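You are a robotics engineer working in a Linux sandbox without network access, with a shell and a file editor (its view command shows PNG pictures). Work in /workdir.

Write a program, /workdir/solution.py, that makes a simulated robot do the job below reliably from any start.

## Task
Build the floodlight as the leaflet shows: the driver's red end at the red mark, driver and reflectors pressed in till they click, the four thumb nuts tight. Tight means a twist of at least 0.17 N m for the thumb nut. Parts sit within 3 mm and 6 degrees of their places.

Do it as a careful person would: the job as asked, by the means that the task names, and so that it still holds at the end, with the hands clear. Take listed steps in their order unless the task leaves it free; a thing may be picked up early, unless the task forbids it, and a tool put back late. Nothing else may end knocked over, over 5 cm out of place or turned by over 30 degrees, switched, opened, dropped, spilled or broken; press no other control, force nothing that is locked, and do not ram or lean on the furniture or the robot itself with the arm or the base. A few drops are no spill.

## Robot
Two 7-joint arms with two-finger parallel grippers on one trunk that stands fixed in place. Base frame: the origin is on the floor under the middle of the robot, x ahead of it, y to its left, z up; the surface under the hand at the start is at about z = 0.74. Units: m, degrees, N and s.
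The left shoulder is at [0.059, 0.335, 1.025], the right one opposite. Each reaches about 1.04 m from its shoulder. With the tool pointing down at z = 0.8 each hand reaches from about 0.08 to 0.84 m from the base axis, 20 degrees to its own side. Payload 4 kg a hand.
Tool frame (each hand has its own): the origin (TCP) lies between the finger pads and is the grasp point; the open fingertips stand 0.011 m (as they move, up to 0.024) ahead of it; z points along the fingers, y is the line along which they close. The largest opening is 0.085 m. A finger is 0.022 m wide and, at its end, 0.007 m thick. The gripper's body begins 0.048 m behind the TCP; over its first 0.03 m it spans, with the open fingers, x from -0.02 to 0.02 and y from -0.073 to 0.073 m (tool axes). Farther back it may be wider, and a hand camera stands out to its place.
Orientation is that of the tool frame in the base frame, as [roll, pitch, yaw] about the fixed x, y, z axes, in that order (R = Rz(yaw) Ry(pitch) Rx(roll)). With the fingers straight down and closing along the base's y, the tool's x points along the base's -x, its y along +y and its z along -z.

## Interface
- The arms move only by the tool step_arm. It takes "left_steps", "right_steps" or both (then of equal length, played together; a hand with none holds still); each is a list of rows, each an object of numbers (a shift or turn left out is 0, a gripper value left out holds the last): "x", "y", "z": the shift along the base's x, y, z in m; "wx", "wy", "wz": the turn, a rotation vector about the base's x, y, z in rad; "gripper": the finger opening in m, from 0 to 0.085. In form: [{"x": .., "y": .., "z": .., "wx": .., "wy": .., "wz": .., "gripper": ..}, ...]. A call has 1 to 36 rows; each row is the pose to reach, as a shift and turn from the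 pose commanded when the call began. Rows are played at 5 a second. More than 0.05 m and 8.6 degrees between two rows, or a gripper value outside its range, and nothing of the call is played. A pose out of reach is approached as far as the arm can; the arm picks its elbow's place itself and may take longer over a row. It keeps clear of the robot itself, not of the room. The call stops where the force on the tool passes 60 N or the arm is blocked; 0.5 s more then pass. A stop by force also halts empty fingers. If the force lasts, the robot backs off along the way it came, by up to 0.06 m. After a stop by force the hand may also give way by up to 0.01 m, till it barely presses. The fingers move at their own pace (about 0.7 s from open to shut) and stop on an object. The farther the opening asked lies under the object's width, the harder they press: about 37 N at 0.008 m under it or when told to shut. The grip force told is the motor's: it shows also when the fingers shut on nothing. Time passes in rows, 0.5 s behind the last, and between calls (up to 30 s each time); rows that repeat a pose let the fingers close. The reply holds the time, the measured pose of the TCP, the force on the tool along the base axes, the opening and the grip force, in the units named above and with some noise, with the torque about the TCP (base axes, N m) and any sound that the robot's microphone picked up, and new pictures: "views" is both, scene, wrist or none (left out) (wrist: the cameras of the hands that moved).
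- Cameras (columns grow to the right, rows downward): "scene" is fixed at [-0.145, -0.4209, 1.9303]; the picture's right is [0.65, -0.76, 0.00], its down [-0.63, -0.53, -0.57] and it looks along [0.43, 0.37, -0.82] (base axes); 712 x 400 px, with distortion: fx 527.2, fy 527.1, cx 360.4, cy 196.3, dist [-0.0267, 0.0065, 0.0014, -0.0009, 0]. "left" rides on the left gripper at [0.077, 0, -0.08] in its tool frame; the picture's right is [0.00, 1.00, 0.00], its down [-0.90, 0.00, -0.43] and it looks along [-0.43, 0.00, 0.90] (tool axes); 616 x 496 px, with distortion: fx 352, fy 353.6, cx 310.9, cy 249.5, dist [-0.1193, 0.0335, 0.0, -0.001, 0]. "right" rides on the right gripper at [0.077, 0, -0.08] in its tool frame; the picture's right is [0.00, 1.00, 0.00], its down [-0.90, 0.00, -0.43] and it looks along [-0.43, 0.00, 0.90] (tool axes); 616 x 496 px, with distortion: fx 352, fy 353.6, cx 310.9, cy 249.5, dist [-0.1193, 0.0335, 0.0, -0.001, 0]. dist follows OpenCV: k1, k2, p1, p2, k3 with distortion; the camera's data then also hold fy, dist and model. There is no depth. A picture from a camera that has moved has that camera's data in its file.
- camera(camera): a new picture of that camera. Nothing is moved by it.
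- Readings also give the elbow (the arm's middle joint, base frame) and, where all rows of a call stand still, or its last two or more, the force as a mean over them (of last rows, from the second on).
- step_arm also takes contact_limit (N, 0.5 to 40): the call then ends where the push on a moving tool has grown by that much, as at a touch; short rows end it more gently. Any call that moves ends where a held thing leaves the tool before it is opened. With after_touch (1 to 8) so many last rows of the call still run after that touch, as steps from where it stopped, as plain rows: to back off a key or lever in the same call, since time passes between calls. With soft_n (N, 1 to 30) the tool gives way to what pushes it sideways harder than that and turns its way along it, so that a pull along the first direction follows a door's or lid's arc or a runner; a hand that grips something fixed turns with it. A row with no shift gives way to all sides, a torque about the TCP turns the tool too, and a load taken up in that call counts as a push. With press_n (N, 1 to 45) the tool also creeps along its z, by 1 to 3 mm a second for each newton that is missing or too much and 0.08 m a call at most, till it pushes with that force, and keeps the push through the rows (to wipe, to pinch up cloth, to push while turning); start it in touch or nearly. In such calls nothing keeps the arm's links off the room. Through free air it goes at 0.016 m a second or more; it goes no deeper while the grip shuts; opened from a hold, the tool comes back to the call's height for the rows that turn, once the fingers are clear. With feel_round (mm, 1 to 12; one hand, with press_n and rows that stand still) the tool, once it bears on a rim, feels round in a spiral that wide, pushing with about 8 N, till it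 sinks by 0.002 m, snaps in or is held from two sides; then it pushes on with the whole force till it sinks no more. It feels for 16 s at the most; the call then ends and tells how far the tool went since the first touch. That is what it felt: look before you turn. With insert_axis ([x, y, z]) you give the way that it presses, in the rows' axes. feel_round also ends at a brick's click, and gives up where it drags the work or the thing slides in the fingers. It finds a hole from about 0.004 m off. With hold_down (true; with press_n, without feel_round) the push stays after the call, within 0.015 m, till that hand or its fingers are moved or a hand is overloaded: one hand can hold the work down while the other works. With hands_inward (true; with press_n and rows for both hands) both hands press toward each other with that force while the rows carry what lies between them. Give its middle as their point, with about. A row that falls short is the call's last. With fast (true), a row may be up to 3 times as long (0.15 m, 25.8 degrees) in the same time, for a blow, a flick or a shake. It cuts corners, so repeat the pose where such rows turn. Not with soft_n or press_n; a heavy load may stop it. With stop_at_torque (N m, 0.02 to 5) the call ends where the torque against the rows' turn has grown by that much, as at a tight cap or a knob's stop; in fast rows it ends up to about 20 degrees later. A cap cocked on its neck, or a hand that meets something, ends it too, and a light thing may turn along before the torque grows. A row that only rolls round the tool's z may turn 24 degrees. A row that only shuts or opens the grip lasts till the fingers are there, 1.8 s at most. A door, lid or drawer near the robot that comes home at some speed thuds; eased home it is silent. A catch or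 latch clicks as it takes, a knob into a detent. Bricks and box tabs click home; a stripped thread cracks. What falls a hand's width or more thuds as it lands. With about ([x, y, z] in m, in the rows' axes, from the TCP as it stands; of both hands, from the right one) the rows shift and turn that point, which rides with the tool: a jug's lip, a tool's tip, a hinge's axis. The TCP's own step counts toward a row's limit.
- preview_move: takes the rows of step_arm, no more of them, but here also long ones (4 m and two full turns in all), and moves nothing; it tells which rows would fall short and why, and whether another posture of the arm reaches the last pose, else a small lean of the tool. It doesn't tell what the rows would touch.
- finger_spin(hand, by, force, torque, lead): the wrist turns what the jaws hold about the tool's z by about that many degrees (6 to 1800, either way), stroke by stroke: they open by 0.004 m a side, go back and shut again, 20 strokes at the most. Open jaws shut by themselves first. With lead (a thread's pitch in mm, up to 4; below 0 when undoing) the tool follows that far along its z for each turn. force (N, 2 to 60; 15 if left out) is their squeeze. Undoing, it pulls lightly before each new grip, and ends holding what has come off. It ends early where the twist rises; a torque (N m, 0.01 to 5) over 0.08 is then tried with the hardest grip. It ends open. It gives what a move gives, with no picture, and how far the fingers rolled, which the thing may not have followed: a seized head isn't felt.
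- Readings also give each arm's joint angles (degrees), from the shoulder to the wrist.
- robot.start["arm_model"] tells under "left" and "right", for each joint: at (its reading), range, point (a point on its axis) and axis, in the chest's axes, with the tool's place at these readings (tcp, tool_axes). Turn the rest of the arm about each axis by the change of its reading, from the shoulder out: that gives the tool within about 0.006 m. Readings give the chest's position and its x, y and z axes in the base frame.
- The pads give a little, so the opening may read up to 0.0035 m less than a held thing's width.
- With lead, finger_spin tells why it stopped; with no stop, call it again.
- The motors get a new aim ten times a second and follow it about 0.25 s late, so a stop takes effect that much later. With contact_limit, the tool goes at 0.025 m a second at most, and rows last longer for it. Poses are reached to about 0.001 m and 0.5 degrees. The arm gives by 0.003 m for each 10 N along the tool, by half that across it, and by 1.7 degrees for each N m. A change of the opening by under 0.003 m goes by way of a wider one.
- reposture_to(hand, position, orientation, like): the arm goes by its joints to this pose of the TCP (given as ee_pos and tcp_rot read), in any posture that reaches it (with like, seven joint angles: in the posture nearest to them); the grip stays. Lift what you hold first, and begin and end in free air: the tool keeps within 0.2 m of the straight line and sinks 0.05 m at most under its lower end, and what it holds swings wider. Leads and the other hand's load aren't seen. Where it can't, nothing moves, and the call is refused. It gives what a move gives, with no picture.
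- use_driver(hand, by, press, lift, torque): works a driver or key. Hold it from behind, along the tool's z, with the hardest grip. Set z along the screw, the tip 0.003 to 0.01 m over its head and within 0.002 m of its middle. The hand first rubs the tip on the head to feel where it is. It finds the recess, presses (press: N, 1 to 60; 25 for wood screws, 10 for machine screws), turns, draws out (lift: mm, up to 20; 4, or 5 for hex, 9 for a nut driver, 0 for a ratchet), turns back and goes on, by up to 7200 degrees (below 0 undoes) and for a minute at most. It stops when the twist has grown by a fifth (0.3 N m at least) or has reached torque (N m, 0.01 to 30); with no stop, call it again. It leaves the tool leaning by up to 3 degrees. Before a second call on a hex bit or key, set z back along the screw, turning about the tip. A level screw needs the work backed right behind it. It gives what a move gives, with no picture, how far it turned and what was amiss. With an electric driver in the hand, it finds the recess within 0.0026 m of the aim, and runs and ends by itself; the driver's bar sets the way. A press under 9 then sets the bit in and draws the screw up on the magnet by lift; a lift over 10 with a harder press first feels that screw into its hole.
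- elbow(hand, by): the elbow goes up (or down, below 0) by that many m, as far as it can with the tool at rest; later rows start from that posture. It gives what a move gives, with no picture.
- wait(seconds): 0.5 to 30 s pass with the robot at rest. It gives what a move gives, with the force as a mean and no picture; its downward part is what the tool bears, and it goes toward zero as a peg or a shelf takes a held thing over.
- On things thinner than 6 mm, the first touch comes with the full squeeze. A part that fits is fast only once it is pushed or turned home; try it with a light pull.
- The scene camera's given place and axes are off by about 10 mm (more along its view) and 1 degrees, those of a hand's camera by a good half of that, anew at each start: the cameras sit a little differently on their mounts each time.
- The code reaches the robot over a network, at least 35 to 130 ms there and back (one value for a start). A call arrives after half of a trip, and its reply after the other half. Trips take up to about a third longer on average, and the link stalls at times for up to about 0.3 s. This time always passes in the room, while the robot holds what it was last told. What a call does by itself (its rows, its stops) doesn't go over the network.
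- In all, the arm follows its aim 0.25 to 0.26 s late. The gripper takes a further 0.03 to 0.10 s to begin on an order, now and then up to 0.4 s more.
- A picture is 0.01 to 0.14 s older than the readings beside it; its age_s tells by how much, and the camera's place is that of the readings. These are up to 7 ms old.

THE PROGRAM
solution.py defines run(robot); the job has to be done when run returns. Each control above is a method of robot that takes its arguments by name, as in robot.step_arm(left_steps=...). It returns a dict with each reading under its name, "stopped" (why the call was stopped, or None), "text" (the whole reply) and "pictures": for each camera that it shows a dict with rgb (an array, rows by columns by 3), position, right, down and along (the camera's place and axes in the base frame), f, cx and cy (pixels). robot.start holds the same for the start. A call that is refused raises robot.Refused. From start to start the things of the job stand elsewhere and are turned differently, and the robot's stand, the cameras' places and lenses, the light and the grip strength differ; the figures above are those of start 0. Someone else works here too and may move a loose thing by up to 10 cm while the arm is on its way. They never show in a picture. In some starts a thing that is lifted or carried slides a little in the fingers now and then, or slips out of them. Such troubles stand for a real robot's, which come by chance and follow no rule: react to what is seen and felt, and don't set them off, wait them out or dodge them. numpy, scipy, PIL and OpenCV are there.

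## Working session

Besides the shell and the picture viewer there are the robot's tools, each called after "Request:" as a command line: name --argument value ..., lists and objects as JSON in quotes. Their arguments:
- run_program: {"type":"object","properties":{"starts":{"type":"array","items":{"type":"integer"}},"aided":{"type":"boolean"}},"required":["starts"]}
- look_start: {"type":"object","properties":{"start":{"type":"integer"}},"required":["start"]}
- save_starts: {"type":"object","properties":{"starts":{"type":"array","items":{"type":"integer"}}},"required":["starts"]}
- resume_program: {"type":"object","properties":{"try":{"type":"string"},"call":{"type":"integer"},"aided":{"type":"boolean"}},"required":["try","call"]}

Start 0 reads:
t: 0.0
left_ee_pos: [0.4314, 0.1589, 1.0774]
left_tcp_rot: [-180.0, 0.0, 180.0]
left_ft_force: [0.3, -0.6, -0.5]
left_moment: [0.01, -0.01, 0.0]
left_finger_gap: 0.0851
left_gripper_force: 0.1
left_joint angles: [-10.0, 19.7, -49.1, 83.9, 14.8, 83.2, 140.8]
left_elbow: [0.1916, 0.3617, 1.4219]
right_ee_pos: [0.4694, -0.274, 1.0721]
right_tcp_rot: [-180.0, 0.1, 180.0]
right_ft_force: [0.7, 0.2, 0.3]
right_moment: [-0.02, 0.03, -0.01]
right_finger_gap: 0.0851
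right_gripper_force: 0.1
right_joint angles: [-38.1, 32.2, -77.9, 83.7, 31.5, 88.9, 141.7]
right_elbow: [0.2261, -0.4737, 1.3859]
chest position: [0.0001, 0.0001, 1.0248]
chest axes: [[1.0, 0.0004, 0.0], [-0.0004, 1.0, 0.0], [0.0, 0.0, 1.0]]
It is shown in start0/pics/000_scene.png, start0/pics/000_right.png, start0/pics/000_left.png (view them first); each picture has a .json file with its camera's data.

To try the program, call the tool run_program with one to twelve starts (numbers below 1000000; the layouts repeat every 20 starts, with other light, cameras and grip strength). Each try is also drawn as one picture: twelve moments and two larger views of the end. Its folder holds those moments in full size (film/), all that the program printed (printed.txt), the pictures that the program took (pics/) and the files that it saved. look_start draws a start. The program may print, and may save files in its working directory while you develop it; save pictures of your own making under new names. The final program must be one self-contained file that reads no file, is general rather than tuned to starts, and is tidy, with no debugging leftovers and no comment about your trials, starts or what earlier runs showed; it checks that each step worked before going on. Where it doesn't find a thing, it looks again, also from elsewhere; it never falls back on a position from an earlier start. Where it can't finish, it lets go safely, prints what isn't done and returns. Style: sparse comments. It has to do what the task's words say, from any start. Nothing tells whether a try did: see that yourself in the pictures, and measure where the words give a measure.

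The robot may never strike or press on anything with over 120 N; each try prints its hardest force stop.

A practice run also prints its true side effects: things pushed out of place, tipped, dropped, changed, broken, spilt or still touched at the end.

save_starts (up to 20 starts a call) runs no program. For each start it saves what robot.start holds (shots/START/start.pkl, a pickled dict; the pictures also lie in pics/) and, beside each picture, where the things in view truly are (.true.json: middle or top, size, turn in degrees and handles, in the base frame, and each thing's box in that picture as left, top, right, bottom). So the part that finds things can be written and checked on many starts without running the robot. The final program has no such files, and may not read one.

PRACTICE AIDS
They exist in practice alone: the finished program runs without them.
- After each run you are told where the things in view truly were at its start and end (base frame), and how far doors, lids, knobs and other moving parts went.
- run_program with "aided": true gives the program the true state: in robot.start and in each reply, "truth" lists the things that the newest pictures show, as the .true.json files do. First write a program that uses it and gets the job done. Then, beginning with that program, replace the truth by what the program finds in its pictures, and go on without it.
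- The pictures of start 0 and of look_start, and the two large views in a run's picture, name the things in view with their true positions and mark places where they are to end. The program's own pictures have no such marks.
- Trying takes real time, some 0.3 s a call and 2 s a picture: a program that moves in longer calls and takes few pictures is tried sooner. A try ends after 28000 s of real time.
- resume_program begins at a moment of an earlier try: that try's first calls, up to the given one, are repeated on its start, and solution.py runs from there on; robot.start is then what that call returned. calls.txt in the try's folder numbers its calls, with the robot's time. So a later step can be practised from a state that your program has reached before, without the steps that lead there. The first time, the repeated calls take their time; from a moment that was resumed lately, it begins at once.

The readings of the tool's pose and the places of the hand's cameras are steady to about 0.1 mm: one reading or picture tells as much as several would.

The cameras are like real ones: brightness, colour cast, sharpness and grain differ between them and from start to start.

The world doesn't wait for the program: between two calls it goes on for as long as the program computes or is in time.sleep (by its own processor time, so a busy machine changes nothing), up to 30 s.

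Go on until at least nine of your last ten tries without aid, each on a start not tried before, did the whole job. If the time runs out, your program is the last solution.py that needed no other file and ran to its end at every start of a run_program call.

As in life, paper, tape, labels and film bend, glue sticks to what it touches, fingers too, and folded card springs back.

```bash
cd /workdir; ls -laR . | head -50; cat start0/pics/*.json; nproc; free -g; python3 -c "import cv2, scipy, numpy; print(cv2.__version__, scipy.__version__, numpy.__version__)"
```

```text
.:
total 16
drwxr-xr-x  4 agent agent 4096 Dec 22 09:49 .
drwxr-xr-x 22 root  root  4096 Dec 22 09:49 ..
drwxr-xr-x  2 agent agent 4096 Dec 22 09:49 pics
drwxr-xr-x  3 agent agent 4096 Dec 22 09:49 start0

./pics:
total 8
drwxr-xr-x 2 agent agent 4096 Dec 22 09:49 .
drwxr-xr-x 4 agent agent 4096 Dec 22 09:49 ..

./start0:
total 12
drwxr-xr-x 3 agent agent 4096 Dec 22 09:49 .
drwxr-xr-x 4 agent agent 4096 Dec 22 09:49 ..
drwxr-xr-x 2 agent agent 4096 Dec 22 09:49 pics

./start0/pics:
total 1208
drwxr-xr-x 2 agent agent   4096 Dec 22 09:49 .
drwxr-xr-x 3 agent agent   4096 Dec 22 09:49 ..
-rw-r--r-- 1 agent agent    270 Jan  1  1970 000_left.json
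-rw-r--r-- 1 agent agent 424299 Jan  1  1970 000_left.png
-rw-r--r-- 1 agent agent    271 Jan  1  1970 000_right.json
-rw-r--r-- 1 agent agent 370670 Jan  1  1970 000_right.png
-rw-r--r-- 1 agent agent    273 Jan  1  1970 000_scene.json
-rw-r--r-- 1 agent agent 414999 Jan  1  1970 000_scene.png
{"position": [0.3542, 0.1592, 1.1574], "right": [0.0011, 1.0, -0.0001], "down": [0.9025, -0.001, 0.4308], "along": [0.4308, -0.0005, -0.9025], "f": 352.0, "cx": 310.9, "cy": 249.5, "fy": 353.6, "dist": [-0.1193, 0.0335, 0.0, -0.001, 0], "model": "radial", "age_s": 0.02}{"position": [0.393, -0.2742, 1.1517], "right": [0.0015, 1.0, 0.0003], "down": [0.9021, -0.0015, 0.4316], "along": [0.4316, -0.0004, -0.9021], "f": 352.0, "cx": 310.9, "cy": 249.5, "fy": 353.6, "dist": [-0.1193, 0.0335, 0.0, -0.001, 0], "model": "radial", "age_s": 0.023}{"position": [-0.145, -0.4209, 1.9303], "right": [0.6485, -0.7612, 0.0], "down": [-0.6267, -0.534, -0.5675], "along": [0.432, 0.368, -0.8234], "f": 527.2, "cx": 360.4, "cy": 196.3, "fy": 527.1, "dist": [-0.0267, 0.0065, 0.0014, -0.0009, 0], "model": "radial", "age_s": 0.1}2
               total        used        free      shared  buff/cache   available
Mem:               3           0           3           0           0           3
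Swap:              0           0           0
4.12.0 1.16.1 2.3.5
```

View /workdir/start0/pics/000_scene.png

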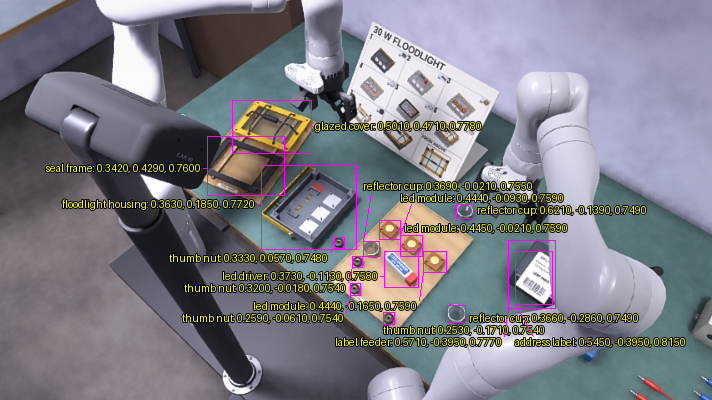

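View /workdir/start0/pics/000_right.png

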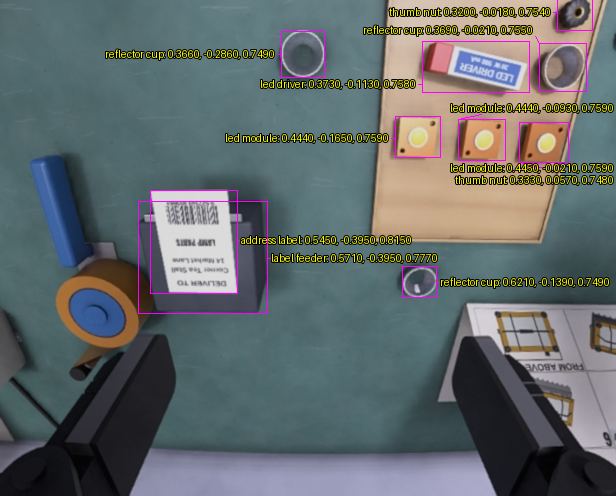

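View /workdir/start0/pics/000_left.png

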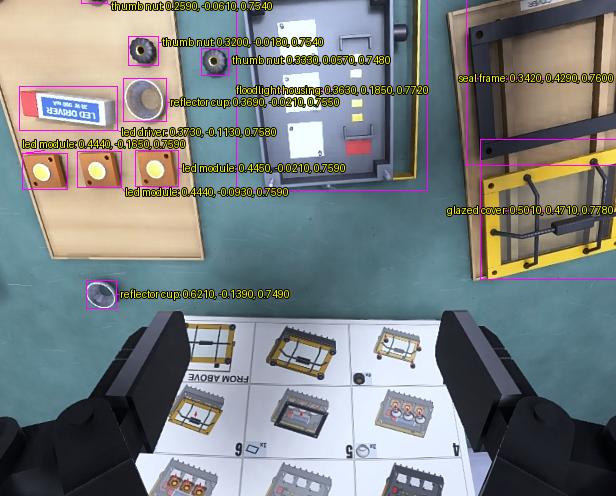

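Request:
save_starts --starts '[0,1,2,3,4,5,6,7,8,9,10,11,12,13,14,15,16,17,18,19]'

```text
shots/0: start.pkl, pics/000_scene.true.json, pics/000_right.true.json, pics/000_left.true.json
shots/1: start.pkl, pics/000_scene.true.json, pics/000_right.true.json, pics/000_left.true.json
shots/2: start.pkl, pics/000_scene.true.json, pics/000_right.true.json, pics/000_left.true.json
shots/3: start.pkl, pics/000_scene.true.json, pics/000_right.true.json, pics/000_left.true.json
shots/4: start.pkl, pics/000_scene.true.json, pics/000_right.true.json, pics/000_left.true.json
shots/5: start.pkl, pics/000_scene.true.json, pics/000_right.true.json, pics/000_left.true.json
shots/6: start.pkl, pics/000_scene.true.json, pics/000_right.true.json, pics/000_left.true.json
shots/7: start.pkl, pics/000_scene.true.json, pics/000_right.true.json, pics/000_left.true.json
shots/8: start.pkl, pics/000_scene.true.json, pics/000_right.true.json, pics/000_left.true.json
shots/9: start.pkl, pics/000_scene.true.json, pics/000_right.true.json, pics/000_left.true.json
shots/10: start.pkl, pics/000_scene.true.json, pics/000_right.true.json, pics/000_left.true.json
shots/11: start.pkl, pics/000_scene.true.json, pics/000_right.true.json, pics/000_left.true.json
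shots/12: start.pkl, pics/000_scene.true.json, pics/000_right.true.json, pics/000_left.true.json
shots/13: start.pkl, pics/000_scene.true.json, pics/000_right.true.json, pics/000_left.true.json
shots/14: start.pkl, pics/000_scene.true.json, pics/000_right.true.json, pics/000_left.true.json
shots/15: start.pkl, pics/000_scene.true.json, pics/000_right.true.json, pics/000_left.true.json
shots/16: start.pkl, pics/000_scene.true.json, pics/000_right.true.json, pics/000_left.true.json
shots/17: start.pkl, pics/000_scene.true.json, pics/000_right.true.json, pics/000_left.true.json
shots/18: start.pkl, pics/000_scene.true.json, pics/000_right.true.json, pics/000_left.true.json
shots/19: start.pkl, pics/000_scene.true.json, pics/000_right.true.json, pics/000_left.true.json
```

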